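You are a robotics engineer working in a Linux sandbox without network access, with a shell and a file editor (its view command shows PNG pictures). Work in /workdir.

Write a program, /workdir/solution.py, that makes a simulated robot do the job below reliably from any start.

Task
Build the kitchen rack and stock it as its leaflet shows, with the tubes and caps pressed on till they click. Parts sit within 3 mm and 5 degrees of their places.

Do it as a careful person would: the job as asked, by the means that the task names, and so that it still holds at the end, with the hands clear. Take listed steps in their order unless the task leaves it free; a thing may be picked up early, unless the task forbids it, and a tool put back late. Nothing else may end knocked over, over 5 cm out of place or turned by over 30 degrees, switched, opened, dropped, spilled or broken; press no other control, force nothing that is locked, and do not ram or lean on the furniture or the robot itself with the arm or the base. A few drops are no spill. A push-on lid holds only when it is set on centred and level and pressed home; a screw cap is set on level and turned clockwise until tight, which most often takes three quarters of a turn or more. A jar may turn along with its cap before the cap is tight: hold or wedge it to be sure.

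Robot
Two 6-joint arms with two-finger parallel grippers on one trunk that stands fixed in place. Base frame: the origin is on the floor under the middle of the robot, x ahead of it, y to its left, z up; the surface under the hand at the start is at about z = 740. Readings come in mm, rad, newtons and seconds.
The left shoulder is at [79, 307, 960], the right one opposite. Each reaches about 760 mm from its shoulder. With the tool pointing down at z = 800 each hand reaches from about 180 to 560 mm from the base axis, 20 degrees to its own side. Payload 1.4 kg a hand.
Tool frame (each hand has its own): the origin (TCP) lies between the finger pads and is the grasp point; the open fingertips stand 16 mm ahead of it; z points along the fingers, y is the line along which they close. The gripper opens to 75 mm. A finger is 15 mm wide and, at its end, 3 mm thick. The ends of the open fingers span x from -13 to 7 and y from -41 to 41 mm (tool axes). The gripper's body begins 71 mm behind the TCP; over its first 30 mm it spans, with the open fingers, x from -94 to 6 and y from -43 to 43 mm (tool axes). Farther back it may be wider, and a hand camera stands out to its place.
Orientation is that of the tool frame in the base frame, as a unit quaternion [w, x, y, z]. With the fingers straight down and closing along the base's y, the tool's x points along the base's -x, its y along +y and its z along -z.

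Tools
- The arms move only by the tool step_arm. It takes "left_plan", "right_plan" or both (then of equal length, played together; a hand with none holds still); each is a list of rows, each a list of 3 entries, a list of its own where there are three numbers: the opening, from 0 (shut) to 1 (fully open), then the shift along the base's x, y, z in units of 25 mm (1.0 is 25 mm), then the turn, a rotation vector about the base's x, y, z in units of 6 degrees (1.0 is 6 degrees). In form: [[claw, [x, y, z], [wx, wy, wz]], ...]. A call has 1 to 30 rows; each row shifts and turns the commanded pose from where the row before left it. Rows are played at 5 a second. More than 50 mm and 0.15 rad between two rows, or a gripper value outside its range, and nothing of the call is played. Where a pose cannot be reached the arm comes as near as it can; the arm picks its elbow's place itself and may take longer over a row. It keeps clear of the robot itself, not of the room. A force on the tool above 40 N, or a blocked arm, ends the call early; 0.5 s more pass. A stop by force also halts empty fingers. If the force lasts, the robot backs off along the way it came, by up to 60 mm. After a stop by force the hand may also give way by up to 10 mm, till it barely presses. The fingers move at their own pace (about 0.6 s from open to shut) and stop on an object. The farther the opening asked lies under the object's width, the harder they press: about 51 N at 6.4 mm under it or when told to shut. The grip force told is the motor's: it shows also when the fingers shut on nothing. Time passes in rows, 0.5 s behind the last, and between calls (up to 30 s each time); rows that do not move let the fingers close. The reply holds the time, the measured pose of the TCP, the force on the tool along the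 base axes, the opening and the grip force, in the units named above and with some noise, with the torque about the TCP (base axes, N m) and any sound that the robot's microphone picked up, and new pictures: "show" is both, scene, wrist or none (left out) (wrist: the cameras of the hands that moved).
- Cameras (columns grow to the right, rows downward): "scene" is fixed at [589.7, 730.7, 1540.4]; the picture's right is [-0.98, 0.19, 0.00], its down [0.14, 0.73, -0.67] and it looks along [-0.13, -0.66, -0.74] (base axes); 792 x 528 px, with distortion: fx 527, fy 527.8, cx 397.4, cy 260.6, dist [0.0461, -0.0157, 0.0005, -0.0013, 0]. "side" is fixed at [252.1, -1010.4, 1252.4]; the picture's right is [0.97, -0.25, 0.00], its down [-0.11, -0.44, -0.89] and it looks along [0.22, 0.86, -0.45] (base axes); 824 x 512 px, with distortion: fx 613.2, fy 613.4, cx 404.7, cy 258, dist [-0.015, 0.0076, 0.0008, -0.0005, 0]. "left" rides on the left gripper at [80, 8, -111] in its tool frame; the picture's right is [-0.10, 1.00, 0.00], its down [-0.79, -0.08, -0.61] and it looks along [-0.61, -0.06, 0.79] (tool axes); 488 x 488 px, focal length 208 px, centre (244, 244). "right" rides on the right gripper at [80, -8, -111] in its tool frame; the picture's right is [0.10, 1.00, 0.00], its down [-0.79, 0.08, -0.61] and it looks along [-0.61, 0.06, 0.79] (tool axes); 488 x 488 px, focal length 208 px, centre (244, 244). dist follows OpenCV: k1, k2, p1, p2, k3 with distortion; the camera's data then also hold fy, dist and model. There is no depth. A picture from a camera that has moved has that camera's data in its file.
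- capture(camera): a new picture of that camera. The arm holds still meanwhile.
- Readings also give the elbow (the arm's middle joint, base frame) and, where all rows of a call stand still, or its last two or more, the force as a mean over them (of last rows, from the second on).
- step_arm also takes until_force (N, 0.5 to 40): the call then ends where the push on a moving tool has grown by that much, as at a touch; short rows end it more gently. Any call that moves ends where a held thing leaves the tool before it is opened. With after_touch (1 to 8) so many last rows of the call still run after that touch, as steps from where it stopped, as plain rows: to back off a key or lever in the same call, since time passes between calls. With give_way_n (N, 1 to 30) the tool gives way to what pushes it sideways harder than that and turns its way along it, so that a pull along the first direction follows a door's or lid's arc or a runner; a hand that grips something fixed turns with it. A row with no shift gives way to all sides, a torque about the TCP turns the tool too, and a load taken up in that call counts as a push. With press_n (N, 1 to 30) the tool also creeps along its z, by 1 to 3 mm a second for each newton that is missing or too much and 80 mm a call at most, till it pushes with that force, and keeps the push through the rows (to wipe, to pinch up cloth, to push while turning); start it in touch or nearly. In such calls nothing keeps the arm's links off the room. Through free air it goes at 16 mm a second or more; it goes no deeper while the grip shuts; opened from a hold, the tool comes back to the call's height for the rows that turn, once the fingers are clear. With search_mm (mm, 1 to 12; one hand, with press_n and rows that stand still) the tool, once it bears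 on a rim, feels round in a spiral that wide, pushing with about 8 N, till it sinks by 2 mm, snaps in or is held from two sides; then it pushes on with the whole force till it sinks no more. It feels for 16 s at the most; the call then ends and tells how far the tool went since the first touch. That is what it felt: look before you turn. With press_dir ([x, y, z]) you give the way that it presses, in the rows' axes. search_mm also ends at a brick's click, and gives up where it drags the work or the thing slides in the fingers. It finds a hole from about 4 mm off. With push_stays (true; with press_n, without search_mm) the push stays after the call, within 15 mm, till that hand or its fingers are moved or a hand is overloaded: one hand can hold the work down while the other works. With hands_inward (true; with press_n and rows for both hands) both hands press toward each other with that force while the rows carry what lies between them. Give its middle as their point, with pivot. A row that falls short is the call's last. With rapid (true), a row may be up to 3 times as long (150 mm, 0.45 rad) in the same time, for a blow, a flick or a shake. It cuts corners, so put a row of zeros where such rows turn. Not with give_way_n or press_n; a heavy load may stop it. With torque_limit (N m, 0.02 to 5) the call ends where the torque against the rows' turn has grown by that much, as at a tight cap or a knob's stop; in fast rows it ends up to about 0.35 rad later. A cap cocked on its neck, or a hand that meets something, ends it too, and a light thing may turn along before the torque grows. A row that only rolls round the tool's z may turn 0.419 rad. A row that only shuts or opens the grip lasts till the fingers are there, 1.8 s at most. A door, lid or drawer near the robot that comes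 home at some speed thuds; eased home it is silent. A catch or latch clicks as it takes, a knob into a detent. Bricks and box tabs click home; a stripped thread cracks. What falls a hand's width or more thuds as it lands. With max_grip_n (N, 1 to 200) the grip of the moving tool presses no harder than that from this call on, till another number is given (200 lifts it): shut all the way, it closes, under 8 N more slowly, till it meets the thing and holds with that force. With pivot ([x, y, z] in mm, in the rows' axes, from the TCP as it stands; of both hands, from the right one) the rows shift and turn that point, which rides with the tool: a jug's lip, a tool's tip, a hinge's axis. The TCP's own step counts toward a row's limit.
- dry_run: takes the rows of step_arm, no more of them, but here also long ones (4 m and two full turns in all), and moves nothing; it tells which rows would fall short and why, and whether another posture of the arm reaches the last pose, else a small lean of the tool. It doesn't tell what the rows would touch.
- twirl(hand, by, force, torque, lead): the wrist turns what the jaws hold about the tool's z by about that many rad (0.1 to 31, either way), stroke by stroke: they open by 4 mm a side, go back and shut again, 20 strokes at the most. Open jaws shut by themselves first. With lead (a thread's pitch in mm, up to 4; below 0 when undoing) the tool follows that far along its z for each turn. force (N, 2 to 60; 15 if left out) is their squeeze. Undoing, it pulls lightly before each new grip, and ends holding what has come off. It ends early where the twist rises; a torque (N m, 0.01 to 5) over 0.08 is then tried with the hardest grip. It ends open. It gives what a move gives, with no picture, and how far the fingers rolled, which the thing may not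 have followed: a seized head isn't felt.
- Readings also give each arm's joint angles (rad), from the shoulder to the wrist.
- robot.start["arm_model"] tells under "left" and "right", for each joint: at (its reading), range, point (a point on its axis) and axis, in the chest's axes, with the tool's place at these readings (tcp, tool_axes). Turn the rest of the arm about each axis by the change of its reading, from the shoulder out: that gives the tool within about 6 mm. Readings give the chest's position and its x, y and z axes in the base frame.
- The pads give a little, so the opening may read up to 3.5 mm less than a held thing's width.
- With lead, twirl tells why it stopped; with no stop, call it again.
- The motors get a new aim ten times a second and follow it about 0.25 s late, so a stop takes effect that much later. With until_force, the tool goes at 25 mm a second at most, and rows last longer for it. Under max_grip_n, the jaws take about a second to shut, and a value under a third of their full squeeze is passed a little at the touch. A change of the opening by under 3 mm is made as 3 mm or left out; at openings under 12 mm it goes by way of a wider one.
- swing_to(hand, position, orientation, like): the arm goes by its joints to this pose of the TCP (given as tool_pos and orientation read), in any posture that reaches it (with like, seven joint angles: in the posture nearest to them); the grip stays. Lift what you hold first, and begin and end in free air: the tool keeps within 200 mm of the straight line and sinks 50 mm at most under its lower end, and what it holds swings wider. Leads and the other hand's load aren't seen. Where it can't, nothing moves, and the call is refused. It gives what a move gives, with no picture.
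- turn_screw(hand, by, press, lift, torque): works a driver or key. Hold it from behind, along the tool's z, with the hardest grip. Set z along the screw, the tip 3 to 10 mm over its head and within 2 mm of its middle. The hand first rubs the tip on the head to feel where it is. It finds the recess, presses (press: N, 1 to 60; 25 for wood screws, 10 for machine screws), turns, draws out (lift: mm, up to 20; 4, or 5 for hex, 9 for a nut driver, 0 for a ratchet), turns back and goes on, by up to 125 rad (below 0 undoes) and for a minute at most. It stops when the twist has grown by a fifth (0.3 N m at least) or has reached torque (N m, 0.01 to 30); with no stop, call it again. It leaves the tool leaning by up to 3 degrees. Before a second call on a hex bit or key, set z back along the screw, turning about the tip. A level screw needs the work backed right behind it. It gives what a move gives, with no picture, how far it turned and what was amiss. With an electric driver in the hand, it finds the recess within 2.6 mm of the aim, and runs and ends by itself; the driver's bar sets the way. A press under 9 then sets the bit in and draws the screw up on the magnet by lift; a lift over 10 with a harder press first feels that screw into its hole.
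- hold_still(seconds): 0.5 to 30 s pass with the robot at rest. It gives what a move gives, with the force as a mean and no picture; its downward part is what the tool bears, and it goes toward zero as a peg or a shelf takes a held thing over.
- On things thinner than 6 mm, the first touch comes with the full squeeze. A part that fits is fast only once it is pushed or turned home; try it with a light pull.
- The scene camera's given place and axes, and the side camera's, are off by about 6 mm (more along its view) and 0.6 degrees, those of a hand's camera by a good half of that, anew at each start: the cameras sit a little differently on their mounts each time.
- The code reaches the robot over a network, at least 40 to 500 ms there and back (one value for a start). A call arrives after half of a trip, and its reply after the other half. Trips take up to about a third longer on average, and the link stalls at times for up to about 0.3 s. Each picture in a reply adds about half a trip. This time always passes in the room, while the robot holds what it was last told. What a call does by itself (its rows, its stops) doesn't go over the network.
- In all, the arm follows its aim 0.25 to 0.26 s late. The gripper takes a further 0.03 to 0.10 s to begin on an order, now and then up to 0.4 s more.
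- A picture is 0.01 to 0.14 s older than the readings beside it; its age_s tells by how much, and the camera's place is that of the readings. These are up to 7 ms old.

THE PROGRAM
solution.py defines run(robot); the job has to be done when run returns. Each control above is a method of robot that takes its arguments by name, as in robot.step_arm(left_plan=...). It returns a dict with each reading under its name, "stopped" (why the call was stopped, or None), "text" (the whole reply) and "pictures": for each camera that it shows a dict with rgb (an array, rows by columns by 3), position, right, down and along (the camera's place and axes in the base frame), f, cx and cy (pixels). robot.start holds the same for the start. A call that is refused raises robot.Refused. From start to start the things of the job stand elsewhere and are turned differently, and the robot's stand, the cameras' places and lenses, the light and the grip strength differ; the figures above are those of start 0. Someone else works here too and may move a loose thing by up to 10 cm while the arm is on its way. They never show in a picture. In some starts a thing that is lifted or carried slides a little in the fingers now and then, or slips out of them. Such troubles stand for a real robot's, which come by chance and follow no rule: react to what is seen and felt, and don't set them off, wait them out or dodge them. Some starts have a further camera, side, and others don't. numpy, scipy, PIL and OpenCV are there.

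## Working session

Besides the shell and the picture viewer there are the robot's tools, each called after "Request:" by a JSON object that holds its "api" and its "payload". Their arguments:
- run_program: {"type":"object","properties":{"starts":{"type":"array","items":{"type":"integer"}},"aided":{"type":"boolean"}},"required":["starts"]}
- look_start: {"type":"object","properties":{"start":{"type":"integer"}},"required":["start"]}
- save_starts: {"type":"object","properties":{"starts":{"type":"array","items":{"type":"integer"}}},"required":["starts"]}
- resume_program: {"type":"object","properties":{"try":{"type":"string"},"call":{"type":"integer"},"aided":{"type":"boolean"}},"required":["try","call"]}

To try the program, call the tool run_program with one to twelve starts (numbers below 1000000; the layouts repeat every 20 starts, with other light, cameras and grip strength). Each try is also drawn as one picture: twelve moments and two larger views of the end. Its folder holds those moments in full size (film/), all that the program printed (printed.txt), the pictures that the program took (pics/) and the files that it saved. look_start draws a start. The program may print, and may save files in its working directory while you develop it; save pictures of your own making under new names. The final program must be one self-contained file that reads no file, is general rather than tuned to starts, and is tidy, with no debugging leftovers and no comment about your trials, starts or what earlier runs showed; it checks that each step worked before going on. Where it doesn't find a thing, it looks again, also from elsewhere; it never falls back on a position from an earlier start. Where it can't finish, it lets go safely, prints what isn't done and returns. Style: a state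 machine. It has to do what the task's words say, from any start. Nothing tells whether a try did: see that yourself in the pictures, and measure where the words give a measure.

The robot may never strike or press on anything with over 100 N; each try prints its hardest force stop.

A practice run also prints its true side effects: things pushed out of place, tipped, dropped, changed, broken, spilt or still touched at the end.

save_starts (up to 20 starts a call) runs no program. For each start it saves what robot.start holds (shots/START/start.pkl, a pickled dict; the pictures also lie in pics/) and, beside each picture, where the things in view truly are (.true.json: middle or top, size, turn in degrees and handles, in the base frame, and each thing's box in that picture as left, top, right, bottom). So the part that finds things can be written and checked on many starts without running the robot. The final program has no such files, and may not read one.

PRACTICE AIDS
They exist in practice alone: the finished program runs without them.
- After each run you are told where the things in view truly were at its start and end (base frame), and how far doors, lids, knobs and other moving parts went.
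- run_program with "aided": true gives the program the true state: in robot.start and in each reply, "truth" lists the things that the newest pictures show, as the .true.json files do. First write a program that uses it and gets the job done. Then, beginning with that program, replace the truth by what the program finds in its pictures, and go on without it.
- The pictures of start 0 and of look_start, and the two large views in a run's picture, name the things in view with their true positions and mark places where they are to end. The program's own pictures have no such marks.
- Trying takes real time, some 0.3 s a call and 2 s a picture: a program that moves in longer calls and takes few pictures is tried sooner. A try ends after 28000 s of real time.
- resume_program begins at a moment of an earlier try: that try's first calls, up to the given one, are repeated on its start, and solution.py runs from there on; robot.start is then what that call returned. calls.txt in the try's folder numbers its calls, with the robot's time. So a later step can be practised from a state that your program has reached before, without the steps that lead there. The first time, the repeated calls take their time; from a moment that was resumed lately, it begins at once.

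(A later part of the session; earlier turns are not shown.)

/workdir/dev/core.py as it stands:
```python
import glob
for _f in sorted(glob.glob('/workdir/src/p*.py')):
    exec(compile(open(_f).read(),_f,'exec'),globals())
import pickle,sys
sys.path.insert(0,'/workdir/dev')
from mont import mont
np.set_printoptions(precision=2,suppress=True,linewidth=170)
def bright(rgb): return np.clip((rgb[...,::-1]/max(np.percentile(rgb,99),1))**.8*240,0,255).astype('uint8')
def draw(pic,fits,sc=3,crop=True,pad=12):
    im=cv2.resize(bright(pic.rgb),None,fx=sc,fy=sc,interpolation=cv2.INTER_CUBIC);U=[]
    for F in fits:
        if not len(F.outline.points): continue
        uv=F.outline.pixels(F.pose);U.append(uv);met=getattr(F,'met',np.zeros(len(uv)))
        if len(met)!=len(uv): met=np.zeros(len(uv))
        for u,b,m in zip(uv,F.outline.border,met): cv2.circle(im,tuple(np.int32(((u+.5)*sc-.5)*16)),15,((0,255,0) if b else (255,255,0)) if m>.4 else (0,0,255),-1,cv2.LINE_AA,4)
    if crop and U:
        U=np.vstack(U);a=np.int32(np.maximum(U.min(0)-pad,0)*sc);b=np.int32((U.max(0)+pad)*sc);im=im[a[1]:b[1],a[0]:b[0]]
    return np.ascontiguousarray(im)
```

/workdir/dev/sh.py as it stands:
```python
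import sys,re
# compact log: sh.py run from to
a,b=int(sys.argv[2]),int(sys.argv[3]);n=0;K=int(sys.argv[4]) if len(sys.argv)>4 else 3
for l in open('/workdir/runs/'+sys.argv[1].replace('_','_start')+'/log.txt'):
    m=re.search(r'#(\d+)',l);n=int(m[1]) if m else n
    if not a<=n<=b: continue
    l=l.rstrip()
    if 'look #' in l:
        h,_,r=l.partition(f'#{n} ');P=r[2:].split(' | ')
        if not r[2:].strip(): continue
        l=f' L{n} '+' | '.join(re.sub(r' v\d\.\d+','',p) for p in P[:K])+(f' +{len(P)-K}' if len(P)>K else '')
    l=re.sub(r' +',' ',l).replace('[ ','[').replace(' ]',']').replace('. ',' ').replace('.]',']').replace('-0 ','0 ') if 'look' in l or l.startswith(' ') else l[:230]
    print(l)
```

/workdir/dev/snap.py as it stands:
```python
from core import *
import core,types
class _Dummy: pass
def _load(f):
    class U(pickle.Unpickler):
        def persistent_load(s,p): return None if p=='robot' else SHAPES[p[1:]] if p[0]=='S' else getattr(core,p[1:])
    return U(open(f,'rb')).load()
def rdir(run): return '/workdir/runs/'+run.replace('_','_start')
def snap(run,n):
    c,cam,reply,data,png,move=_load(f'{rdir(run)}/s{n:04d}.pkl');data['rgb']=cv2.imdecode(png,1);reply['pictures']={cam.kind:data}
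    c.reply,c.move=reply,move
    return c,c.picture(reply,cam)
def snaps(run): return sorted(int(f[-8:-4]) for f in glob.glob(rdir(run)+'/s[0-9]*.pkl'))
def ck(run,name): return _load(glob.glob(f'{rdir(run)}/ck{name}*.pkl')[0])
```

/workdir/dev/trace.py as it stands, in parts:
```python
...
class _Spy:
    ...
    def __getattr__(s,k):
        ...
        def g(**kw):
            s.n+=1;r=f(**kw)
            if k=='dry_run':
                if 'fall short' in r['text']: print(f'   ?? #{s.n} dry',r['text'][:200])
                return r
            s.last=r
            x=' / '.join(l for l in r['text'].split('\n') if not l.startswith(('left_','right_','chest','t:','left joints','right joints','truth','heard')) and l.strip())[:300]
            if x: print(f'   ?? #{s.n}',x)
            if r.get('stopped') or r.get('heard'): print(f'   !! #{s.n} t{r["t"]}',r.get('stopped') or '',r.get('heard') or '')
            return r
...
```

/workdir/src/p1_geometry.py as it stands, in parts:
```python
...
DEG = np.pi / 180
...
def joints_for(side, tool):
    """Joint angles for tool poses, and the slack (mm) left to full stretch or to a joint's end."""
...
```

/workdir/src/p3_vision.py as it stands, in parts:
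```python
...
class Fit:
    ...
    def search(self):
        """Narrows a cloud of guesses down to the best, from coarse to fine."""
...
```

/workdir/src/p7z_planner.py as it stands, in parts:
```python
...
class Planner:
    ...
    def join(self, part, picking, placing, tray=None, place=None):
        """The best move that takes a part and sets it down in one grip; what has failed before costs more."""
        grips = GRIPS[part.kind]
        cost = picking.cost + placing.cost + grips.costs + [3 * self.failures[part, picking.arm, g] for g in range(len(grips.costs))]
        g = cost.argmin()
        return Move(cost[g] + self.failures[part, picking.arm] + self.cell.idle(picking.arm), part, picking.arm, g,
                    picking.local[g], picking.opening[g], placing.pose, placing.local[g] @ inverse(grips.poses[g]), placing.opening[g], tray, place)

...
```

```bash
cd /workdir; cat > dev/ev.sh <<'P'
#!/bin/bash
# events: ev.sh 026_21 [from to]
grep -v '^  look\|^    #\|== .* \(choose\|bring\|fit\|release\|recover\|find_parts\) $' /workdir/runs/${1/_/_start}/log.txt | awk -v a=${2:-0} -v b=${3:-99999} '{ if (match($0,/#[0-9]+/)) n=substr($0,RSTART+1,RLENGTH-1)+0; if (n>=a && n<=b) print }' | sed -E 's/ +/ /g; s/ t[0-9.]+//; s/ at \[.*(open [0-9./]+).*slack/ \1 sl/; s/\.[0-9]+//g; s/\[ /[/g; s/\.? ?\]/]/g; s/^== //; s/ take / /; s/\. / /g' | grep -v '^ !! #[0-9]* snap$' | cut -c1-170
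P
chmod +x dev/ev.sh; dev/ev.sh 026_21 0 1000
```

```text
#0 look_around 
#21 short tube left cost 4 from [309 -1 750] to [272 440 750] table grip 6 open 40/40 sl 43 154
#36 long tube left cost 6 from [330 154 751] to [248 512 750] table grip 6 open 40/40 sl 145 137
#54 base left cost 0 from [540 116 742] to [370 80 743] table grip 0 open 20/20 sl 51 76
#69 tow yellow box left [686 165 740] way [-69 11 -0] z [0, -0, -0]
#77 tow yellow box left [616 177 740] way [-39 8 -0] z [0, -0, -0]
#85 yellow box left cost 16 from [574 184 740] to [584 152 740] table grip 15 open 75/75 sl 15 77
#105 long tube left cost -3 from [249 510 750] to [467 136 803] base grip 7 open 40/40 sl 127 80
#135 long tube left cost -3 from [281 280 751] to [467 23 803] base grip 7 open 40/40 sl 158 36
#171 long tube left cost -2 from [354 540 750] to [270 137 803] base grip 13 open 40/40 sl 45 63
#210 long tube left cost 5 from [521 561 751] to [272 26 803] base grip 15 open 75/40 sl 93 103
#247 blue box left cost -3 from [471 397 740] to [369 82 747] base grip 12 open 75/75 sl 113 86
#265 beige shelf left cost -3 from [649 469 751] to [370 83 846] base grip 50 open 20/20 sl 29 99
#294 short tube left cost -4 from [476 267 750] to [467 139 895] beige shelf grip 14 open 40/40 sl 125 92
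#326 short tube left cost -4 from [272 440 751] to [465 27 898] beige shelf grip 4 open 40/40 sl 118 42
#357 short tube right cost -1 from [342 -151 751] to [273 142 894] beige shelf grip 15 open 40/40 sl 55 60
#386 short tube right cost -2 from [406 -328 750] to [271 27 895] beige shelf grip 14 open 40/40 sl 107 89
#413 pink box right cost -2 from [472 -175 739] to [370 83 851] beige shelf grip 12 open 75/75 sl 64 39
release: the pink box is off its place
#440 pink box left cost 0 from [370 80 851] to [371 82 851] beige shelf grip 9 open 75/75 sl 98 99
#460 orange shelf right cost -2 from [673 -253 752] to [370 83 925] beige shelf grip 55 open 20/20 sl 38 34
#499 cap right cost -2 from [376 -35 740] to [466 25 945] orange shelf grip 6 open 42/42 sl 124 67
#545 cap left cost -2 from [387 244 739] to [468 139 943] orange shelf grip 4 open 42/42 sl 41 109
#579 cap left cost -1 from [385 300 739] to [274 140 944] orange shelf grip 4 open 42/42 sl 109 72
 ?? #627 stops so far: 1, the hardest at 40 N / stopped in row 3 (left hand): the force on the tool passed its limit at 40 N (the readings are from after the stop); the c
 !! #627 stopped in row 3 (left hand): the force on the tool passed its limit at 40 N (the readings are from after the stop); the commanded pose is now the measured one 
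 ?? #628 stops so far: 1, the hardest at 40 N
 ?? #629 stops so far: 1, the hardest at 40 N
 ?? #630 stops so far: 1, the hardest at 40 N
 ?? #631 stops so far: 1, the hardest at 40 N
 ?? #632 stops so far: 1, the hardest at 40 N
 ?? #633 stops so far: 1, the hardest at 40 N
 ?? #634 stops so far: 1, the hardest at 40 N
 ?? #635 stops so far: 1, the hardest at 40 N
 ?? #636 stops so far: 1, the hardest at 40 N
 ?? #637 stops so far: 1, the hardest at 40 N
 ?? #638 stops so far: 1, the hardest at 40 N
 ?? #639 stops so far: 1, the hardest at 40 N
 ?? #640 stops so far: 1, the hardest at 40 N
 ?? #641 stops so far: 1, the hardest at 40 N
 ?? #642 stops so far: 1, the hardest at 40 N
 ?? #643 stops so far: 1, the hardest at 40 N
 ?? #644 stops so far: 1, the hardest at 40 N
 ?? #645 stops so far: 1, the hardest at 40 N
 ?? #646 stops so far: 1, the hardest at 40 N
 ?? #647 stops so far: 1, the hardest at 40 N
fit: the cap does not go home
 ?? #648 stops so far: 1, the hardest at 40 N
 ?? #649 stops so far: 1, the hardest at 40 N
 ?? #650 stops so far: 1, the hardest at 40 N
 ?? #651 stops so far: 1, the hardest at 40 N
 ?? #652 stops so far: 1, the hardest at 40 N
 ?? #653 stops so far: 1, the hardest at 40 N
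 ?? #654 stops so far: 1, the hardest at 40 N
 ?? #655 stops so far: 2, the hardest at 42 N / stopped in row 3 (left hand): the force on the tool passed its limit at 42 N (the readings are from after the stop); the c
 !! #655 stopped in row 3 (left hand): the force on the tool passed its limit at 42 N (the readings are from after the stop); the commanded pose is now the measured one 
 ?? #656 stops so far: 2, the hardest at 42 N
 ?? #657 stops so far: 3, the hardest at 47 N / stopped in row 6 (left hand): the force on the tool passed its limit at 47 N (the readings are from after the stop); the c
 !! #657 stopped in row 6 (left hand): the force on the tool passed its limit at 47 N (the readings are from after the stop); the commanded pose is now the measured one 
recover: the left hand met something
 ?? #658 stops so far: 3, the hardest at 47 N
 ?? #659 stops so far: 3, the hardest at 47 N
 ?? #660 stops so far: 3, the hardest at 47 N
 ?? #661 stops so far: 3, the hardest at 47 N
 ?? #662 stops so far: 3, the hardest at 47 N
 ?? #663 stops so far: 3, the hardest at 47 N
 ?? #664 stops so far: 3, the hardest at 47 N
 ?? #665 stops so far: 3, the hardest at 47 N
 ?? #666 stops so far: 3, the hardest at 47 N
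 ?? #667 stops so far: 4, the hardest at 47 N / stopped in row 3 (left hand): the force on the tool passed its limit at 47 N (the readings are from after the stop); the c
 !! #667 stopped in row 3 (left hand): the force on the tool passed its limit at 47 N (the readings are from after the stop); the commanded pose is now the measured one 
recover: the left hand met something
 ?? #668 stops so far: 4, the hardest at 47 N
 ?? #669 stops so far: 4, the hardest at 47 N
 ?? #670 stops so far: 4, the hardest at 47 N
 ?? #671 stops so far: 4, the hardest at 47 N
 ?? #672 stops so far: 4, the hardest at 47 N
 ?? #673 stops so far: 4, the hardest at 47 N
 ?? #674 stops so far: 4, the hardest at 47 N
 ?? #675 stops so far: 4, the hardest at 47 N
 ?? #676 stops so far: 4, the hardest at 47 N
 ?? #677 stops so far: 5, the hardest at 47 N / stopped in row 4 (left hand): the force on the tool passed its limit at 41 N (the readings are from after the stop); the c
 !! #677 stopped in row 4 (left hand): the force on the tool passed its limit at 41 N (the readings are from after the stop); the commanded pose is now the measured one 
recover: the left hand met something
 ?? #678 stops so far: 5, the hardest at 47 N
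 ?? #679 stops so far: 5, the hardest at 47 N
 ?? #680 stops so far: 5, the hardest at 47 N
 ?? #681 stops so far: 5, the hardest at 47 N
 ?? #682 stops so far: 5, the hardest at 47 N
 ?? #683 stops so far: 5, the hardest at 47 N
 ?? #684 stops so far: 5, the hardest at 47 N
 ?? #685 stops so far: 5, the hardest at 47 N
 ?? #686 stops so far: 5, the hardest at 47 N
 ?? #687 stops so far: 6, the hardest at 47 N / stopped in row 4 (left hand): the force on the tool passed its limit at 41 N (the readings are from after the stop); the c
 !! #687 stopped in row 4 (left hand): the force on the tool passed its limit at 41 N (the readings are from after the stop); the commanded pose is now the measured one p
recover: the left hand met something
 ?? #688 stops so far: 6, the hardest at 47 N
 ?? #689 stops so far: 6, the hardest at 47 N
 ?? #690 stops so far: 6, the hardest at 47 N
 ?? #691 stops so far: 6, the hardest at 47 N
 ?? #692 stops so far: 6, the hardest at 47 N
 ?? #693 stops so far: 6, the hardest at 47 N
 ?? #694 stops so far: 6, the hardest at 47 N
 ?? #695 stops so far: 6, the hardest at 47 N
 ?? #696 stops so far: 6, the hardest at 47 N
 ?? #697 stops so far: 7, the hardest at 47 N / stopped in row 4 (left hand): the force on the tool passed its limit at 42 N (the readings are from after the stop); the c
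 !! #697 stopped in row 4 (left hand): the force on the tool passed its limit at 42 N (the readings are from after the stop); the commanded pose is now the measured one p
recover: the left hand met something
 ?? #698 stops so far: 7, the hardest at 47 N
 ?? #699 stops so far: 7, the hardest at 47 N
 ?? #700 stops so far: 7, the hardest at 47 N
 ?? #701 stops so far: 7, the hardest at 47 N
 ?? #702 stops so far: 7, the hardest at 47 N
 ?? #703 stops so far: 7, the hardest at 47 N
 ?? #704 stops so far: 7, the hardest at 47 N
 ?? #705 stops so far: 7, the hardest at 47 N
 ?? #706 stops so far: 7, the hardest at 47 N
 ?? #707 stops so far: 8, the hardest at 47 N / stopped in row 4 (left hand): the force on the tool passed its limit at 41 N (the readings are from after the stop); the c
 !! #707 stopped in row 4 (left hand): the force on the tool passed its limit at 41 N (the readings are from after the stop); the commanded pose is now the measured one p
recover: the left hand met something
 ?? #708 stops so far: 8, the hardest at 47 N
 ?? #709 stops so far: 8, the hardest at 47 N
 ?? #710 stops so far: 8, the hardest at 47 N
 ?? #711 stops so far: 8, the hardest at 47 N
 ?? #712 stops so far: 8, the hardest at 47 N
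 ?? #713 stops so far: 8, the hardest at 47 N
 ?? #714 stops so far: 8, the hardest at 47 N
 ?? #715 stops so far: 8, the hardest at 47 N
 ?? #716 stops so far: 8, the hardest at 47 N
 ?? #717 stops so far: 9, the hardest at 47 N / stopped in row 4 (left hand): the force on the tool passed its limit at 41 N (the readings are from after the stop); the c
 !! #717 stopped in row 4 (left hand): the force on the tool passed its limit at 41 N (the readings are from after the stop); the commanded pose is now the measured one 
recover: the left hand met something
 ?? #718 stops so far: 9, the hardest at 47 N
 ?? #719 stops so far: 9, the hardest at 47 N
 ?? #720 stops so far: 9, the hardest at 47 N
 ?? #721 stops so far: 9, the hardest at 47 N
 ?? #722 stops so far: 9, the hardest at 47 N
 ?? #723 stops so far: 9, the hardest at 47 N
 ?? #724 stops so far: 9, the hardest at 47 N
 ?? #725 stops so far: 9, the hardest at 47 N
 ?? #726 stops so far: 9, the hardest at 47 N
 ?? #727 stops so far: 10, the hardest at 47 N / stopped in row 4 (left hand): the force on the tool passed its limit at 42 N (the readings are from after the stop); the 
 !! #727 stopped in row 4 (left hand): the force on the tool passed its limit at 42 N (the readings are from after the stop); the commanded pose is now the measured one 
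recover: the left hand met something
 ?? #728 stops so far: 10, the hardest at 47 N
 ?? #729 stops so far: 10, the hardest at 47 N
 ?? #730 stops so far: 10, the hardest at 47 N
 ?? #731 stops so far: 10, the hardest at 47 N
 ?? #732 stops so far: 10, the hardest at 47 N
 ?? #733 stops so far: 10, the hardest at 47 N
 ?? #734 stops so far: 10, the hardest at 47 N
 ?? #735 stops so far: 10, the hardest at 47 N
 ?? #736 stops so far: 10, the hardest at 47 N
 ?? #737 stops so far: 11, the hardest at 47 N / stopped in row 5 (left hand): the force on the tool passed its limit at 40 N (the readings are from after the stop); the 
 !! #737 stopped in row 5 (left hand): the force on the tool passed its limit at 40 N (the readings are from after the stop); the commanded pose is now the measured one 
recover: the left hand met something
 ?? #738 stops so far: 11, the hardest at 47 N
 ?? #739 stops so far: 11, the hardest at 47 N
 ?? #740 stops so far: 11, the hardest at 47 N
 ?? #741 stops so far: 11, the hardest at 47 N
 ?? #742 stops so far: 11, the hardest at 47 N
 ?? #743 stops so far: 11, the hardest at 47 N
 ?? #744 stops so far: 11, the hardest at 47 N
 ?? #745 stops so far: 11, the hardest at 47 N
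 ?? #746 stops so far: 11, the hardest at 47 N
 ?? #747 stops so far: 12, the hardest at 47 N / stopped in row 5 (left hand): the force on the tool passed its limit at 40 N (the readings are from after the stop); the 
 !! #747 stopped in row 5 (left hand): the force on the tool passed its limit at 40 N (the readings are from after the stop); the commanded pose is now the measured one 
recover: the left hand met something
 ?? #748 stops so far: 12, the hardest at 47 N
 ?? #749 stops so far: 12, the hardest at 47 N
 ?? #750 stops so far: 12, the hardest at 47 N
 ?? #751 stops so far: 12, the hardest at 47 N
 ?? #752 stops so far: 12, the hardest at 47 N
 ?? #753 stops so far: 12, the hardest at 47 N
 ?? #754 stops so far: 12, the hardest at 47 N
 ?? #755 stops so far: 12, the hardest at 47 N
 ?? #756 stops so far: 12, the hardest at 47 N
 ?? #757 stops so far: 12, the hardest at 47 N
 ?? #758 stops so far: 12, the hardest at 47 N
 ?? #759 stops so far: 12, the hardest at 47 N
 ?? #760 stops so far: 12, the hardest at 47 N
 ?? #761 stops so far: 12, the hardest at 47 N
 ?? #762 stops so far: 12, the hardest at 47 N
 ?? #763 stops so far: 12, the hardest at 47 N
 ?? #764 stops so far: 12, the hardest at 47 N
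 ?? #765 stops so far: 12, the hardest at 47 N
 ?? #766 stops so far: 12, the hardest at 47 N
 ?? #767 stops so far: 12, the hardest at 47 N
 ?? #768 stops so far: 12, the hardest at 47 N
 ?? #769 stops so far: 12, the hardest at 47 N
 ?? #770 stops so far: 12, the hardest at 47 N
 ?? #771 stops so far: 12, the hardest at 47 N
 ?? #772 stops so far: 12, the hardest at 47 N
 ?? #773 stops so far: 12, the hardest at 47 N
 ?? #774 stops so far: 12, the hardest at 47 N
 ?? #775 stops so far: 12, the hardest at 47 N
 ?? #776 stops so far: 12, the hardest at 47 N
 ?? #777 stops so far: 12, the hardest at 47 N
 ?? #778 stops so far: 12, the hardest at 47 N
 ?? #779 stops so far: 12, the hardest at 47 N
 ?? #780 stops so far: 12, the hardest at 47 N
 ?? #781 stops so far: 12, the hardest at 47 N
 ?? #782 stops so far: 12, the hardest at 47 N
 ?? #783 stops so far: 12, the hardest at 47 N
 ?? #784 stops so far: 12, the hardest at 47 N
 ?? #785 stops so far: 12, the hardest at 47 N
 ?? #786 stops so far: 12, the hardest at 47 N
 ?? #787 stops so far: 12, the hardest at 47 N
 ?? #788 stops so far: 12, the hardest at 47 N
 ?? #789 stops so far: 12, the hardest at 47 N
 ?? #790 stops so far: 12, the hardest at 47 N
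 ?? #791 stops so far: 12, the hardest at 47 N
 ?? #792 stops so far: 12, the hardest at 47 N
 ?? #793 stops so far: 12, the hardest at 47 N
 ?? #794 stops so far: 12, the hardest at 47 N
 ?? #795 stops so far: 12, the hardest at 47 N
 ?? #796 stops so far: 12, the hardest at 47 N
 ?? #797 stops so far: 12, the hardest at 47 N
 ?? #798 stops so far: 12, the hardest at 47 N
 ?? #799 stops so far: 12, the hardest at 47 N
 ?? #800 stops so far: 12, the hardest at 47 N
 ?? #801 stops so far: 12, the hardest at 47 N
 ?? #802 stops so far: 12, the hardest at 47 N
 ?? #803 stops so far: 12, the hardest at 47 N
 ?? #804 stops so far: 12, the hardest at 47 N
 ?? #805 stops so far: 12, the hardest at 47 N
 ?? #806 stops so far: 12, the hardest at 47 N
 ?? #807 stops so far: 12, the hardest at 47 N
 ?? #808 stops so far: 12, the hardest at 47 N
 ?? #809 stops so far: 12, the hardest at 47 N
 ?? #810 stops so far: 12, the hardest at 47 N
 ?? #811 stops so far: 12, the hardest at 47 N
 ?? #812 stops so far: 12, the hardest at 47 N
 ?? #813 stops so far: 12, the hardest at 47 N
 ?? #814 stops so far: 12, the hardest at 47 N
 ?? #815 stops so far: 12, the hardest at 47 N
 ?? #816 stops so far: 12, the hardest at 47 N
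 ?? #817 stops so far: 12, the hardest at 47 N
 ?? #818 stops so far: 12, the hardest at 47 N
 ?? #819 stops so far: 12, the hardest at 47 N
 ?? #820 stops so far: 12, the hardest at 47 N
 ?? #821 stops so far: 12, the hardest at 47 N
 ?? #822 stops so far: 12, the hardest at 47 N
 ?? #823 stops so far: 12, the hardest at 47 N
 ?? #824 stops so far: 12, the hardest at 47 N
 ?? #825 stops so far: 12, the hardest at 47 N
 ?? #826 stops so far: 12, the hardest at 47 N
 ?? #827 stops so far: 12, the hardest at 47 N
#827 cap left cost -1 from [426 447 739] to [273 27 944] orange shelf grip 4 open 42/42 sl 177 65
 ?? #828 stops so far: 12, the hardest at 47 N
 ?? #829 stops so far: 12, the hardest at 47 N
 ?? #830 stops so far: 12, the hardest at 47 N
 ?? #831 stops so far: 12, the hardest at 47 N
 ?? #832 stops so far: 12, the hardest at 47 N
 ?? #833 stops so far: 12, the hardest at 47 N
 ?? #834 stops so far: 12, the hardest at 47 N
 ?? #835 stops so far: 12, the hardest at 47 N
 ?? #836 stops so far: 12, the hardest at 47 N
 ?? #837 stops so far: 12, the hardest at 47 N
 ?? #838 stops so far: 12, the hardest at 47 N
 ?? #839 stops so far: 12, the hardest at 47 N
 ?? #840 stops so far: 12, the hardest at 47 N
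 ?? #841 stops so far: 12, the hardest at 47 N
bring: the rack is not where it stood
 ?? #842 stops so far: 12, the hardest at 47 N
 ?? #843 stops so far: 12, the hardest at 47 N
 ?? #844 stops so far: 12, the hardest at 47 N
 ?? #845 stops so far: 12, the hardest at 47 N
 ?? #846 stops so far: 12, the hardest at 47 N
 ?? #847 stops so far: 12, the hardest at 47 N
 ?? #848 stops so far: 12, the hardest at 47 N
 ?? #849 stops so far: 12, the hardest at 47 N
 ?? #850 stops so far: 12, the hardest at 47 N
 ?? #851 stops so far: 12, the hardest at 47 N
 ?? #852 stops so far: 12, the hardest at 47 N
 ?? #853 stops so far: 12, the hardest at 47 N
 ?? #854 stops so far: 12, the hardest at 47 N
 ?? #855 stops so far: 12, the hardest at 47 N
 ?? #856 stops so far: 12, the hardest at 47 N
 ?? #857 stops so far: 12, the hardest at 47 N
 ?? #858 stops so far: 12, the hardest at 47 N
 ?? #859 stops so far: 12, the hardest at 47 N
 ?? #860 stops so far: 12, the hardest at 47 N
 ?? #861 stops so far: 12, the hardest at 47 N
 ?? #862 stops so far: 12, the hardest at 47 N
 ?? #863 stops so far: 12, the hardest at 47 N
 ?? #864 stops so far: 12, the hardest at 47 N
 ?? #865 stops so far: 12, the hardest at 47 N
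 ?? #866 stops so far: 12, the hardest at 47 N
 ?? #867 stops so far: 12, the hardest at 47 N
 ?? #868 stops so far: 12, the hardest at 47 N
 ?? #869 stops so far: 12, the hardest at 47 N
 ?? #870 stops so far: 12, the hardest at 47 N
 ?? #871 stops so far: 12, the hardest at 47 N
 ?? #872 stops so far: 12, the hardest at 47 N
 ?? #873 stops so far: 12, the hardest at 47 N
 ?? #874 stops so far: 12, the hardest at 47 N
 ?? #875 stops so far: 12, the hardest at 47 N
 ?? #876 stops so far: 12, the hardest at 47 N
 ?? #877 stops so far: 12, the hardest at 47 N
 ?? #878 stops so far: 12, the hardest at 47 N
 ?? #879 stops so far: 12, the hardest at 47 N
 ?? #880 stops so far: 12, the hardest at 47 N
 ?? #881 stops so far: 12, the hardest at 47 N
 ?? #882 stops so far: 12, the hardest at 47 N
 ?? #883 stops so far: 12, the hardest at 47 N
 ?? #884 stops so far: 12, the hardest at 47 N
 ?? #885 stops so far: 12, the hardest at 47 N
 ?? #886 stops so far: 12, the hardest at 47 N
 ?? #887 stops so far: 12, the hardest at 47 N
 ?? #888 stops so far: 12, the hardest at 47 N
 ?? #889 stops so far: 12, the hardest at 47 N
 ?? #890 stops so far: 12, the hardest at 47 N
 ?? #891 stops so far: 12, the hardest at 47 N
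 ?? #892 stops so far: 12, the hardest at 47 N
 ?? #893 stops so far: 12, the hardest at 47 N
 ?? #894 stops so far: 12, the hardest at 47 N
 ?? #895 stops so far: 12, the hardest at 47 N
 ?? #896 stops so far: 12, the hardest at 47 N
 ?? #897 stops so far: 12, the hardest at 47 N
 ?? #898 stops so far: 12, the hardest at 47 N
 ?? #899 stops so far: 12, the hardest at 47 N
 ?? #900 stops so far: 12, the hardest at 47 N
 ?? #901 stops so far: 12, the hardest at 47 N
 ?? #902 stops so far: 12, the hardest at 47 N
 ?? #903 stops so far: 12, the hardest at 47 N
 ?? #904 stops so far: 12, the hardest at 47 N
 ?? #905 stops so far: 12, the hardest at 47 N
 ?? #906 stops so far: 12, the hardest at 47 N
 ?? #907 stops so far: 12, the hardest at 47 N
 ?? #908 stops so far: 12, the hardest at 47 N
 ?? #909 stops so far: 12, the hardest at 47 N
 ?? #910 stops so far: 12, the hardest at 47 N
 ?? #911 stops so far: 12, the hardest at 47 N
 ?? #912 stops so far: 12, the hardest at 47 N
 ?? #913 stops so far: 12, the hardest at 47 N
 ?? #914 stops so far: 12, the hardest at 47 N
 ?? #915 stops so far: 12, the hardest at 47 N
 ?? #916 stops so far: 12, the hardest at 47 N
 ?? #917 stops so far: 12, the hardest at 47 N
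 ?? #918 stops so far: 12, the hardest at 47 N
 ?? #919 stops so far: 12, the hardest at 47 N
 ?? #920 stops so far: 12, the hardest at 47 N
 ?? #921 stops so far: 12, the hardest at 47 N
 ?? #922 stops so far: 12, the hardest at 47 N
 ?? #923 stops so far: 12, the hardest at 47 N
 ?? #924 stops so far: 12, the hardest at 47 N
 ?? #925 stops so far: 12, the hardest at 47 N
 ?? #926 stops so far: 12, the hardest at 47 N
#926 cap left cost 2 from [425 449 739] to [273 141 944] orange shelf grip 3 open 42/42 sl 182 81
 ?? #927 stops so far: 12, the hardest at 47 N
 ?? #928 stops so far: 12, the hardest at 47 N
 ?? #929 stops so far: 12, the hardest at 47 N
 ?? #930 stops so far: 12, the hardest at 47 N
 ?? #931 stops so far: 12, the hardest at 47 N
 ?? #932 stops so far: 12, the hardest at 47 N
 ?? #933 stops so far: 12, the hardest at 47 N
 ?? #934 stops so far: 12, the hardest at 47 N
 ?? #935 stops so far: 12, the hardest at 47 N
 ?? #936 stops so far: 12, the hardest at 47 N
 ?? #937 stops so far: 12, the hardest at 47 N
 ?? #938 stops so far: 12, the hardest at 47 N
 ?? #939 stops so far: 12, the hardest at 47 N
 ?? #940 stops so far: 12, the hardest at 47 N
 ?? #941 stops so far: 12, the hardest at 47 N
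 ?? #942 stops so far: 12, the hardest at 47 N
 ?? #943 stops so far: 12, the hardest at 47 N
 ?? #945 stops so far: 12, the hardest at 47 N
 ?? #947 stops so far: 12, the hardest at 47 N
 ?? #949 stops so far: 12, the hardest at 47 N
 ?? #951 stops so far: 12, the hardest at 47 N
 ?? #953 stops so far: 12, the hardest at 47 N
 ?? #955 stops so far: 12, the hardest at 47 N
 ?? #957 stops so far: 12, the hardest at 47 N
 ?? #959 stops so far: 12, the hardest at 47 N
 ?? #960 stops so far: 12, the hardest at 47 N
 ?? #961 stops so far: 12, the hardest at 47 N
 ?? #962 stops so far: 12, the hardest at 47 N
 ?? #963 stops so far: 12, the hardest at 47 N
 ?? #964 stops so far: 12, the hardest at 47 N
 ?? #965 stops so far: 12, the hardest at 47 N
 ?? #966 stops so far: 12, the hardest at 47 N
 ?? #967 stops so far: 12, the hardest at 47 N
 ?? #968 stops so far: 12, the hardest at 47 N
 ?? #969 stops so far: 12, the hardest at 47 N
 ?? #970 stops so far: 12, the hardest at 47 N
 ?? #971 stops so far: 12, the hardest at 47 N
 ?? #973 stops so far: 12, the hardest at 47 N
 ?? #975 stops so far: 12, the hardest at 47 N
 ?? #977 stops so far: 12, the hardest at 47 N
 ?? #979 stops so far: 12, the hardest at 47 N
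 ?? #981 stops so far: 12, the hardest at 47 N
 ?? #983 stops so far: 12, the hardest at 47 N
 ?? #985 stops so far: 12, the hardest at 47 N
 ?? #987 stops so far: 12, the hardest at 47 N
 ?? #988 stops so far: 12, the hardest at 47 N
 ?? #989 stops so far: 12, the hardest at 47 N
 ?? #990 stops so far: 12, the hardest at 47 N
 ?? #991 stops so far: 12, the hardest at 47 N
 ?? #992 stops so far: 12, the hardest at 47 N
 ?? #993 stops so far: 12, the hardest at 47 N
 ?? #995 stops so far: 12, the hardest at 47 N
 ?? #997 stops so far: 12, the hardest at 47 N
 ?? #999 stops so far: 12, the hardest at 47 N
```

View /workdir/runs/026_start21/film.png

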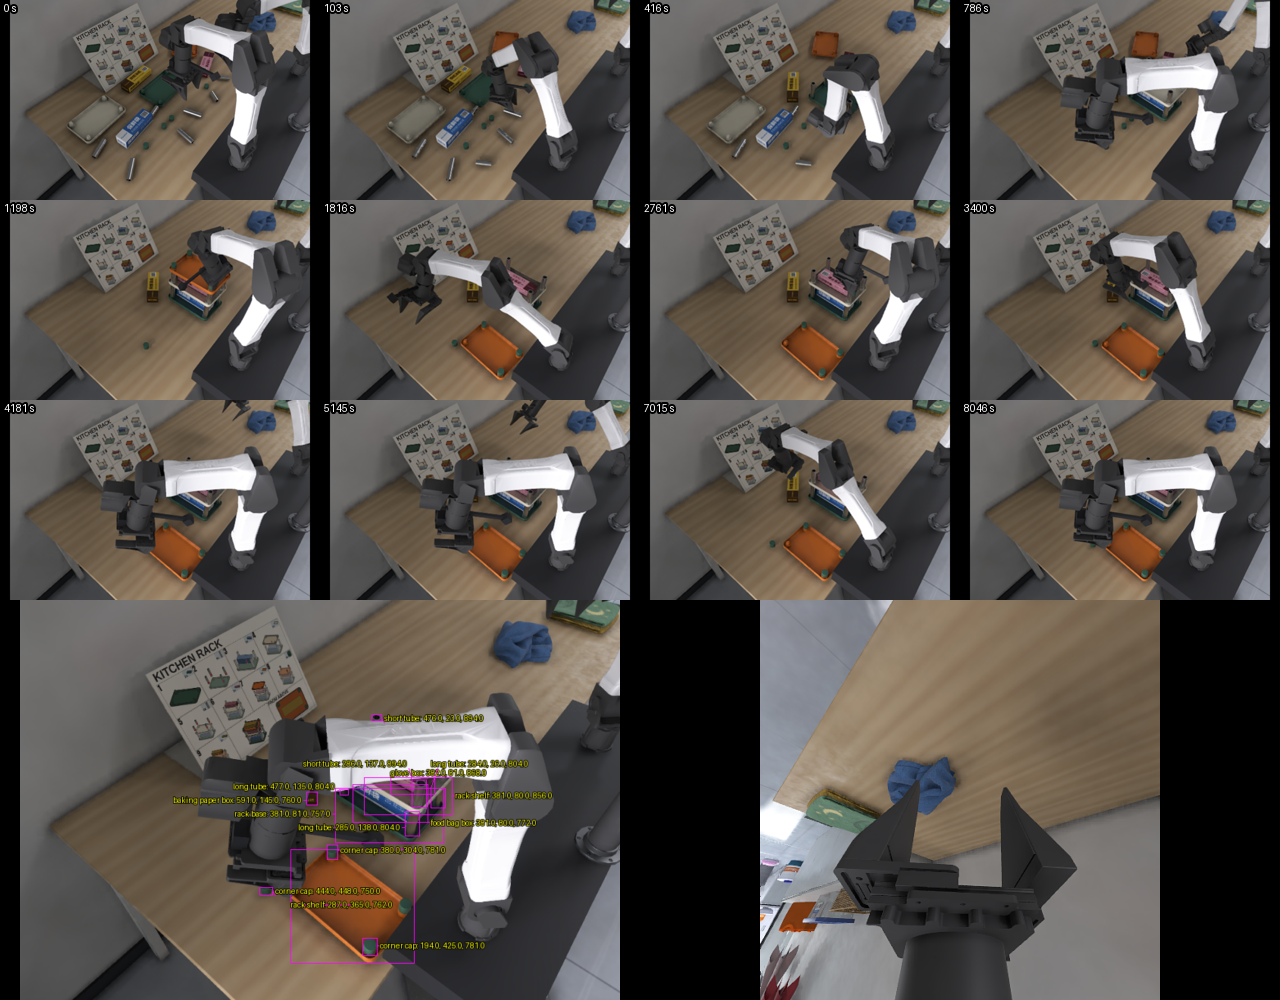

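```bash
cd /workdir; sed -i "s/'truth','heard'))/'truth','heard','stops so far'))/" dev/trace.py; sed -i "s/^grep -v '^  look/grep -v 'stops so far\\\\|^  look/; s/cut -c1-170/cut -c1-150 | head -\${4:-45}/" dev/ev.sh; sed -i "s/^    l=l.rstrip()/    l=l.rstrip()\n    if 'stops so far' in l: continue/" dev/sh.py; python3 dev/sh.py 026_21 606 646 1 | cut -c1-200 | head -50; python3 dev/sh.py 026_21 525 542 0 | grep '#' | cut -c1-160;  python3 dev/sh.py 026_21 568 577 0 | grep '#' | cut -c1-160
```

```text
 #606 t1186.4 miss [-2.3 0 17.7] [0.2 0.4 0.1] lead [3.9 -4.9 0.4] F[4.8 -1.6 0.2] w22.7 g50.8
 #607 t1187.7 miss [-1.4 1 17] [0 0.3 0] lead [5.2 -5.8 1.3] F[2.8 -1.9 0.4] w22.7 g50.3
 #608 t1189.0 miss [0.4 0 18.5] [-0.1 0 0] lead [4.8 -5.7 1.1] F[-4.8 0.5 -4.5] w22.7 g51.2
 #609 t1190.3 miss [0.5 0 18.6] [-0.1 0 0] lead [4.7 -5.7 1] F[-4.2 0.6 -3.9] w22.7 g51.1
 L609 cap q0.88 s0.6 [0.2 0 -0.1][-0.1 0.1 -0] T[11 -2 -2]t0/0 +3
 #610 t1192.0 miss [0.7 -0.8 10] [-0.3 -0.2 -0.4] lead [4 -5.2 -1] F[1.6 1.2 6.1] w22.7 g50.8
 #611 t1193.5 miss [-0.8 -1.2 1.1] [-0.7 -0.1 -0.7] lead [4.9 -4.2 -0.9] F[-0.3 2.5 6.2] w23.0 g51.4
 #613 t1195.6 miss [-1.7 1 -1] [-0.3 0.2 -0.5] lead [-2.4 8.3 -9.9] F[0.6 0.4 19.4] w23.0 g50.9
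 #615 t1197.7 miss [-2.5 1.6 -1.9] [-0.1 0.5 -0.4] lead [-3.5 13.2 -12.2] F[0.8 0.8 20.9] w23.0 g50.9
 #617 t1199.8 miss [-3.7 2.8 -4.4] [0.3 1.1 -0.1] lead [-5.3 16.8 -12.5] F[0.3 -0.1 21.7] w23.0 g51.2
 #619 t1201.9 miss [-4.5 3.6 -5.2] [0.5 1.3 -0.1] lead [-6.7 19.7 -14.1] F[2.1 -1.4 24] w23.0 g51.2
 #621 t1204.0 miss [-5.7 4.2 -6.5] [0.5 1.4 -0] lead [-7.4 23.5 -15.5] F[3.5 -1.5 27] w22.7 g50.8
 #623 t1206.2 miss [-5.6 3.9 -6.5] [0.5 1.5 -0.1] lead [-9.5 28 -17.1] F[0.9 -0.6 30] w22.7 g50.9
 #625 t1208.2 miss [-5.7 4.5 -7] [0.7 1.6 0] lead [-11.7 31.2 -18.6] F[4.4 -2.4 37.2] w22.7 g50.8
 !! #627 t1210.1 stopped in row 3 (left hand): the force on the tool passed its limit at 40 N (the readings are from after the stop); the commanded pose is now the measured one
 #627 t1210.1 miss [-1.8 1.3 -1.6] [-0.4 0.2 0.1] lead [0 0 0] F[1.3 1.8 18.4] w22.7 g51.1
 #628 t1211.8 miss [-1 -0.2 -1] [-0.7 0.1 -0] lead [6 -3.9 1.3] F[2.2 3.1 18.7] w22.7 g51.2
 #629 t1213.5 miss [0.6 0.2 12] [-0.1 0.7 0] lead [5.1 -4.6 7.6] F[-2.6 1.1 -3.3] w22.7 g51.3
 #630 t1214.8 miss [-0.6 0.1 17.3] [0.6 0.1 -0.6] lead [5.8 -4.4 7.7] F[4 -0.3 -1.2] w22.7 g50.8
 #631 t1216.2 miss [-1.2 0.2 17.3] [0.6 0.3 -0.4] lead [6.3 -5.1 8.5] F[4.6 -1.6 0.3] w22.7 g51.1
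 #632 t1217.4 miss [-0.1 1.5 17.4] [0.5 0.2 0] lead [6.2 -6.5 9.2] F[0.1 -1.1 -1.9] w22.7 g51.1
 #633 t1218.7 miss [-0.8 1.8 18.3] [0.4 -0.1 0.2] lead [7.3 -7.6 8.9] F[2.9 -1.5 0.6] w22.7 g50.8
 #634 t1220.0 miss [-0.8 1.8 18.3] [0.4 -0.1 0.2] lead [7.3 -7.6 8.9] F[3.8 -1.1 0.3] w23.0 g51.1
 L634 cap q0.88 s0.6 [0.1 0 -0][-0.1 0.1 0] T[10 -2 -2]t1/0 +3
 #635 t1221.5 miss [0 0.5 18.2] [0.3 0.4 0.8] lead [6.9 -8.3 8.6] F[2.5 -1.9 -1.2] w23.0 g51.2
 #636 t1222.8 miss [-0.5 -0.1 18.1] [0 0.4 0.7] lead [7.4 -7.8 8.8] F[3.4 -1.5 0.2] w23.0 g51.1
 L636 cap q0.88 s0.6 [0.1 0 -0][-0.1 0.1 0] T[11 -1 -2]t1/0 +3
 #637 t1224.5 miss [-2.5 -0.1 11.3] [-0.4 0.2 -0.1] lead [9.9 -7.7 5.6] F[2.4 1.3 8.4] w23.0 g50.9
 #638 t1226.0 miss [-3.2 -1.5 7.1] [-1.4 0.6 0.2] lead [13 -7 0.2] F[0.1 5.1 25.1] w23.0 g50.9
 #639 t1227.1 miss [3.1 -2.4 11.9] [-0.8 -0.2 -0.1] lead [10.8 -3.9 6.8] F[-3.4 2.1 -3.4] w23.0 g50.6
 #640 t1228.4 miss [5.7 -0.4 15.5] [0.2 -1.2 -0.3] lead [5.5 -3.3 8.7] F[2.5 -0.9 -2.9] w23.0 g51.1
 #641 t1229.8 miss [-0.2 2.3 17.1] [0.6 -0.2 -0.2] lead [5.7 -5.3 9.3] F[1.8 0 -3.4] w23.0 g51.2
 #642 t1231.1 miss [0.4 1.5 19.5] [0.5 -0.3 0.1] lead [5.5 -6.5 7.8] F[-4.5 2.1 -4.7] w23.0 g50.7
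 #643 t1232.4 miss [-2.2 1.3 17.6] [0.3 0.4 -0] lead [7.3 -8.1 8.5] F[-2.8 -0.3 -1.7] w23.0 g50.9
 #644 t1233.7 miss [-2.2 1.2 17.6] [0.3 0.4 -0] lead [7.3 -8 8.5] F[-2.3 0.5 -1.8] w23.0 g51.4
 L644 cap q0.88 s0.8 [0.2 0 -0.1][0 0.2 -0] T[11 -2 -1]t2/0 +3
 #645 t1235.2 miss [-1.1 0.2 17.2] [0.5 0.4 -0.2] lead [7.9 -8 9.2] F[4.3 -0.8 0.5] w23.0 g51.1
 #646 t1236.7 miss [0.3 -0.8 18] [-0.1 0.1 0.1] lead [7.5 -7.5 9.2] F[3.7 -1.9 0] w23.0 g51.1
== #525 t1046.9 fit
 #526 t1048.6 miss [-2.1 -1 5.5] [-0.3 0.7 0] lead [1.6 0.6 -3.2] F[2.1 1.2 2.2] w22.7 g50.9
 #527 t1050.1 miss [-0.8 0 1.1] [0.1 0.2 0.1] lead [2.5 0.6 -3] F[2.5 0.9 3.2] w22.7 g51.2
 #529 t1052.2 miss [-2.2 -2.3 -4.6] [-0.5 0.6 -0.3] lead [-18.9 -21.1 -31.6] F[0.4 -0.3 15.7] w22.7 g51.5
 #531 t1054.3 miss [-4 -3.6 -8.5] [-0.7 1 -0.3] lead [-25.8 -26.8 -37.3] F[-0.8 -0.6 19.8] w22.7 g50.5
 #533 t1056.4 miss [-4.7 -3.9 -12.2] [-0.9 1.4 -0.3] lead [-32.9 -35.2 -42.5] F[1 0.2 22.8] w22.7 g51.3
 #535 t1058.5 miss [-4.9 -4.6 -14.8] [-1.3 1.7 -0.3] lead [-39.8 -40.8 -46.5] F[2 1.3 24.4] w22.7 g50.8
 #537 t1060.6 miss [-4.8 -5.2 -16.8] [-1.2 1.6 -0.5] lead [-47.1 -46.5 -51.2] F[1.5 1.3 28.3] w22.7 g50.7
 #539 t1062.8 miss [-5.1 -5.5 -17.1] [-1.4 1.8 -0.4] lead [-54 -52.7 -56] F[-1.3 -0.8 30.6] w22.7 g51.0
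 !! #541 t1064.9 snap
 #541 t1064.9 miss [-5.2 -6.3 -19.6] [-1.7 1.9 -0.5] lead [-60.8 -59.1 -58.7] F[3.5 2.1 35.9] w23.0 g50.8
 #542 t1067.2 miss [0.3 -1.4 -0.6] [-0.1 -0.2 -0.2] lead [1.6 2 -2] F[-7 -3.3 -3] w22.7 g51.0
== #542 t1067.2 release
 #569 t1124.1 miss [-3.2 1.2 -3.1] [0.4 0.4 -0.1] lead [-23.8 9.8 -20.4] F[2.4 -1.1 14.4] w23.0 g51.1
 #571 t1126.2 miss [-3.4 1.2 -3.2] [0.6 0.8 -0.1] lead [-32.9 14.2 -26.1] F[-0.8 -0.1 17.9] w23.0 g51.0
 #573 t1128.3 miss [-5.4 2 -6.6] [0.7 1.4 -0.1] lead [-40.6 17.6 -28.7] F[-0.2 -0.8 20.8] w23.0 g51.2
 !! #575 t1130.4 snap
 #575 t1130.4 miss [-5.7 2 -8.3] [0.8 1.5 -0.2] lead [-47.9 21.8 -31.6] F[2.4 -0.8 22.4] w23.0 g50.4
 #576 t1132.1 miss [0.2 -0.3 0.5] [0.2 0 -0.2] lead [1.2 -2.5 0.9] F[0.6 -0.4 -3.8] w23.0 g51.2
== #576 t1132.1 release
 #577 t1133.8 miss [0.2 -0.2 2.2] [0.1 -0.3 -0.4] lead [1.6 -1.9 -0.9] F[1.6 -0.8 -1.8] w41.9 g0.3
```

```bash
cd /workdir; grep -n '!! #' runs/026_start21/log.txt | grep -v 'stopped in' | sed 's/.*!! //' | tr '\n' ';' | cut -c1-900; echo; grep '!! #\(627\|655\|657\|687\) ' runs/026_start21/log.txt | cut -c150-; python3 dev/sh.py 026_21 647 657 1 | cut -c1-150 | head -20
cat > dev/snaps.py <<'P'
import sys,re,glob
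for d in sorted(glob.glob('/workdir/runs/'+sys.argv[1]+'*')):
    L=[l for l in open(d+'/log.txt') if 'stops so far' not in l];kind='';o={}
    for i,l in enumerate(L):
        m=re.match(r'== #\d+ t\S+ take (\w+)',l)
        if m: kind=m[1]
        if '!!' in l and 'snap' in l:
            F=re.search(r'F\[(.*?)\]',L[i+1]);o.setdefault(kind,[]).append(round(float(F[1].split()[2])) if F else None)
    print(d[-11:],o)
P
python3 dev/snaps.py '02[46]'
```

```text
#131 t298.2  snap;#167 t360.4  snap;#206 t431.1  snap;#243 t497.8  snap;#322 t654.6  snap;#353 t709.3  snap;#382 t766.0  snap;#409 t816.8  snap;#541 t1064.9  snap;#575 t1130.4  snap;#601 t1179.7  snap;#688 t1314.9  snap;#698 t1332.3  snap;#708 t1349.6  snap;

 pose is now the measured one 
 pose is now the measured one 
 pose is now the measured one 
 pose is now the measured one pop
 #647 t1238.1 miss [0.3 -0.7 17.9] [-0.1 0 0] lead [7.5 -7.6 9.2] F[3.8 -1.9 0.6] w23.0 g51.0
fit: the cap does not go home
 L647 cap q0.88 s0.6 [0.2 0 -0.1][0 0.2 -0] T[10 -1 -3]t1/0 +3
== #647 t1238.1 recover
 L651 cap q0.82 s1.0 [0.1 0 -0.1][0 0.4 0] T[11 -5 0]t2/1
 !! #655 t1257.1 stopped in row 3 (left hand): the force on the tool passed its limit at 42 N (the readings are from after the stop); the commanded po
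 !! #657 t1261.2 stopped in row 6 (left hand): the force on the tool passed its limit at 47 N (the readings are from after the stop); the commanded po
recover: the left hand met something
== #657 t1261.2 recover
/024_start1 {'long': [16, 18, 25, 16], 'short': [15, 18]}
/024_start2 {'long': [17, 21, 22, 22], 'short': [25, 24, 26, 10], 'cap': [29, 28, 20, 18]}
026_start21 {'long': [16, 22, 16, 20], 'short': [22, 17, 20, 17], 'cap': [36, 22, -4, None, None, None]}
026_start23 {'long': [20, 24, 23, 26], 'short': [18, 15, 22]}
026_start28 {'long': [19, 19, 24]}
026_start31 {'long': [18, 19, 29, 14], 'short': [21, 11, 22, 20]}
```

```bash
cd /workdir; python3 dev/sh.py 026_21 590 606 1 | cut -c1-170 | head -24
```

```text
 L590 cap q0.89 s1.2 [0.1 -0.2 -0.2][-0.1 -0.2 -0] T[11 -3 -2]t1/0 +3
 L592 cap q0.88 s0.7 [0 -0.1 -0.1][0 -0.2 -0] T[11 -3 -2]t0/1 +3
 L598 cap q0.89 s0.6 [0.1 -0.1 -0.1][0 0.1 -0] T[10 -3 -3]t0/0 +3
== #598 t1175.3 fit
 #599 t1177.0 miss [-3 0.7 12.5] [-0.1 0.1 0.1] lead [3.7 0.4 -6.8] F[0.4 2.6 17.8] w23.0 g51.3
 #600 t1178.5 miss [-4.4 -0.6 7.3] [-0.5 0.7 0.2] lead [7.4 0.1 -12] F[-2.2 6.3 31.9] w22.7 g51.3
 !! #601 t1179.7 snap
 #601 t1179.7 miss [1.8 0.4 6.2] [0.7 0.6 -0] lead [5.5 -0.2 -0] F[-3.9 1.3 -3.8] w23.0 g50.9
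 #602 t1181.0 miss [3.1 2.6 17.1] [1 -0.5 0.2] lead [2.6 -2.3 0.2] F[1.5 -1.7 -2.3] w23.0 g50.8
 #603 t1182.3 miss [1.9 2.8 17.5] [0.9 -0.6 0.2] lead [1.1 -4.5 0.5] F[3.6 -0.9 -1.1] w22.7 g51.2
 #604 t1183.6 miss [-0.7 0.6 18.2] [0.1 0.1 0.2] lead [2 -4.7 0.4] F[-1.3 -0.6 -1.9] w22.7 g51.4
 #605 t1184.9 miss [-1.1 0 18.6] [0 0.3 0.1] lead [2 -4.6 0.3] F[-0.6 -0.3 -2.3] w22.7 g51.1
 L605 cap q0.89 s0.8 [0.3 0 -0.1][-0.1 0 -0] T[11 -3 -2]t0/0 +3
 #606 t1186.4 miss [-2.3 0 17.7] [0.2 0.4 0.1] lead [3.9 -4.9 0.4] F[4.8 -1.6 0.2] w22.7 g50.8
```

```bash
cd /workdir/dev; cat > fric0.py <<'P'
from snap import *
from snap import _load
for run in sys.argv[1:]:
    D={0:[],1:[]}
    for n in snaps(run)[:230]:
        c,cam,*_=_load(f'{rdir(run)}/s{n:04d}.pkl');a=cam.parent
        if a is None or not hasattr(a,'q'): continue
        lead=joints_for(a.side,a.command)[0]-a.q
        if abs(lead).max()>1e-6: D[a.side>0].append((lead,a.lag,a.q))
    for s,d in D.items():
        if len(d)<15: continue
        lead,lag,q=map(np.array,zip(*d));o=[]
        for j in range(6):
            p,m=lead[lag[:,j]>.95,j]/DEG,lead[lag[:,j]<-.95,j]/DEG
            o.append(f'{np.median(p):.2f}±{np.std(p):.2f}/{np.median(m):.2f}±{np.std(m):.2f}')
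        print(run,s,len(d),' '.join(o))
P
OMP_NUM_THREADS=1 python3 fric0.py 026_21 026_31 024_2 2>&1 | tail -8
```

```text
026_21 0 63 0.11±0.24/0.05±0.21 0.39±0.27/-0.18±0.49 0.54±0.87/-0.14±0.49 0.22±0.55/-0.43±0.99 0.70±0.28/-0.21±0.48 0.43±0.52/-0.37±0.58
026_21 1 166 -0.01±0.25/-0.10±0.15 0.53±0.54/-0.02±0.65 0.03±0.64/0.11±0.78 -0.11±0.89/-0.79±1.11 0.36±0.41/-0.55±0.57 0.25±0.59/-0.52±0.55
026_31 0 95 0.09±0.19/0.00±0.19 0.33±0.67/0.02±0.72 0.17±1.25/-0.17±1.36 0.21±1.06/-0.78±1.59 0.57±0.41/-0.48±0.43 1.09±0.64/-0.73±0.63
026_31 1 134 0.07±0.21/-0.02±0.20 0.41±0.66/0.02±0.62 0.37±0.91/-0.07±0.91 0.15±0.80/-0.56±1.09 0.60±0.42/-0.49±0.47 0.40±0.56/-0.67±0.55
024_2 0 91 0.03±0.21/-0.03±0.16 0.45±0.43/-0.13±0.41 0.27±0.79/0.35±0.69 -0.18±1.41/-0.92±0.86 0.41±0.37/-0.35±0.47 0.65±0.62/-0.46±0.60
024_2 1 64 0.07±0.21/-0.04±0.22 0.58±0.42/0.20±0.78 0.15±0.63/0.19±0.53 -0.01±0.93/-0.86±0.90 0.53±0.44/-0.30±0.43 0.43±0.53/-0.29±0.49
```

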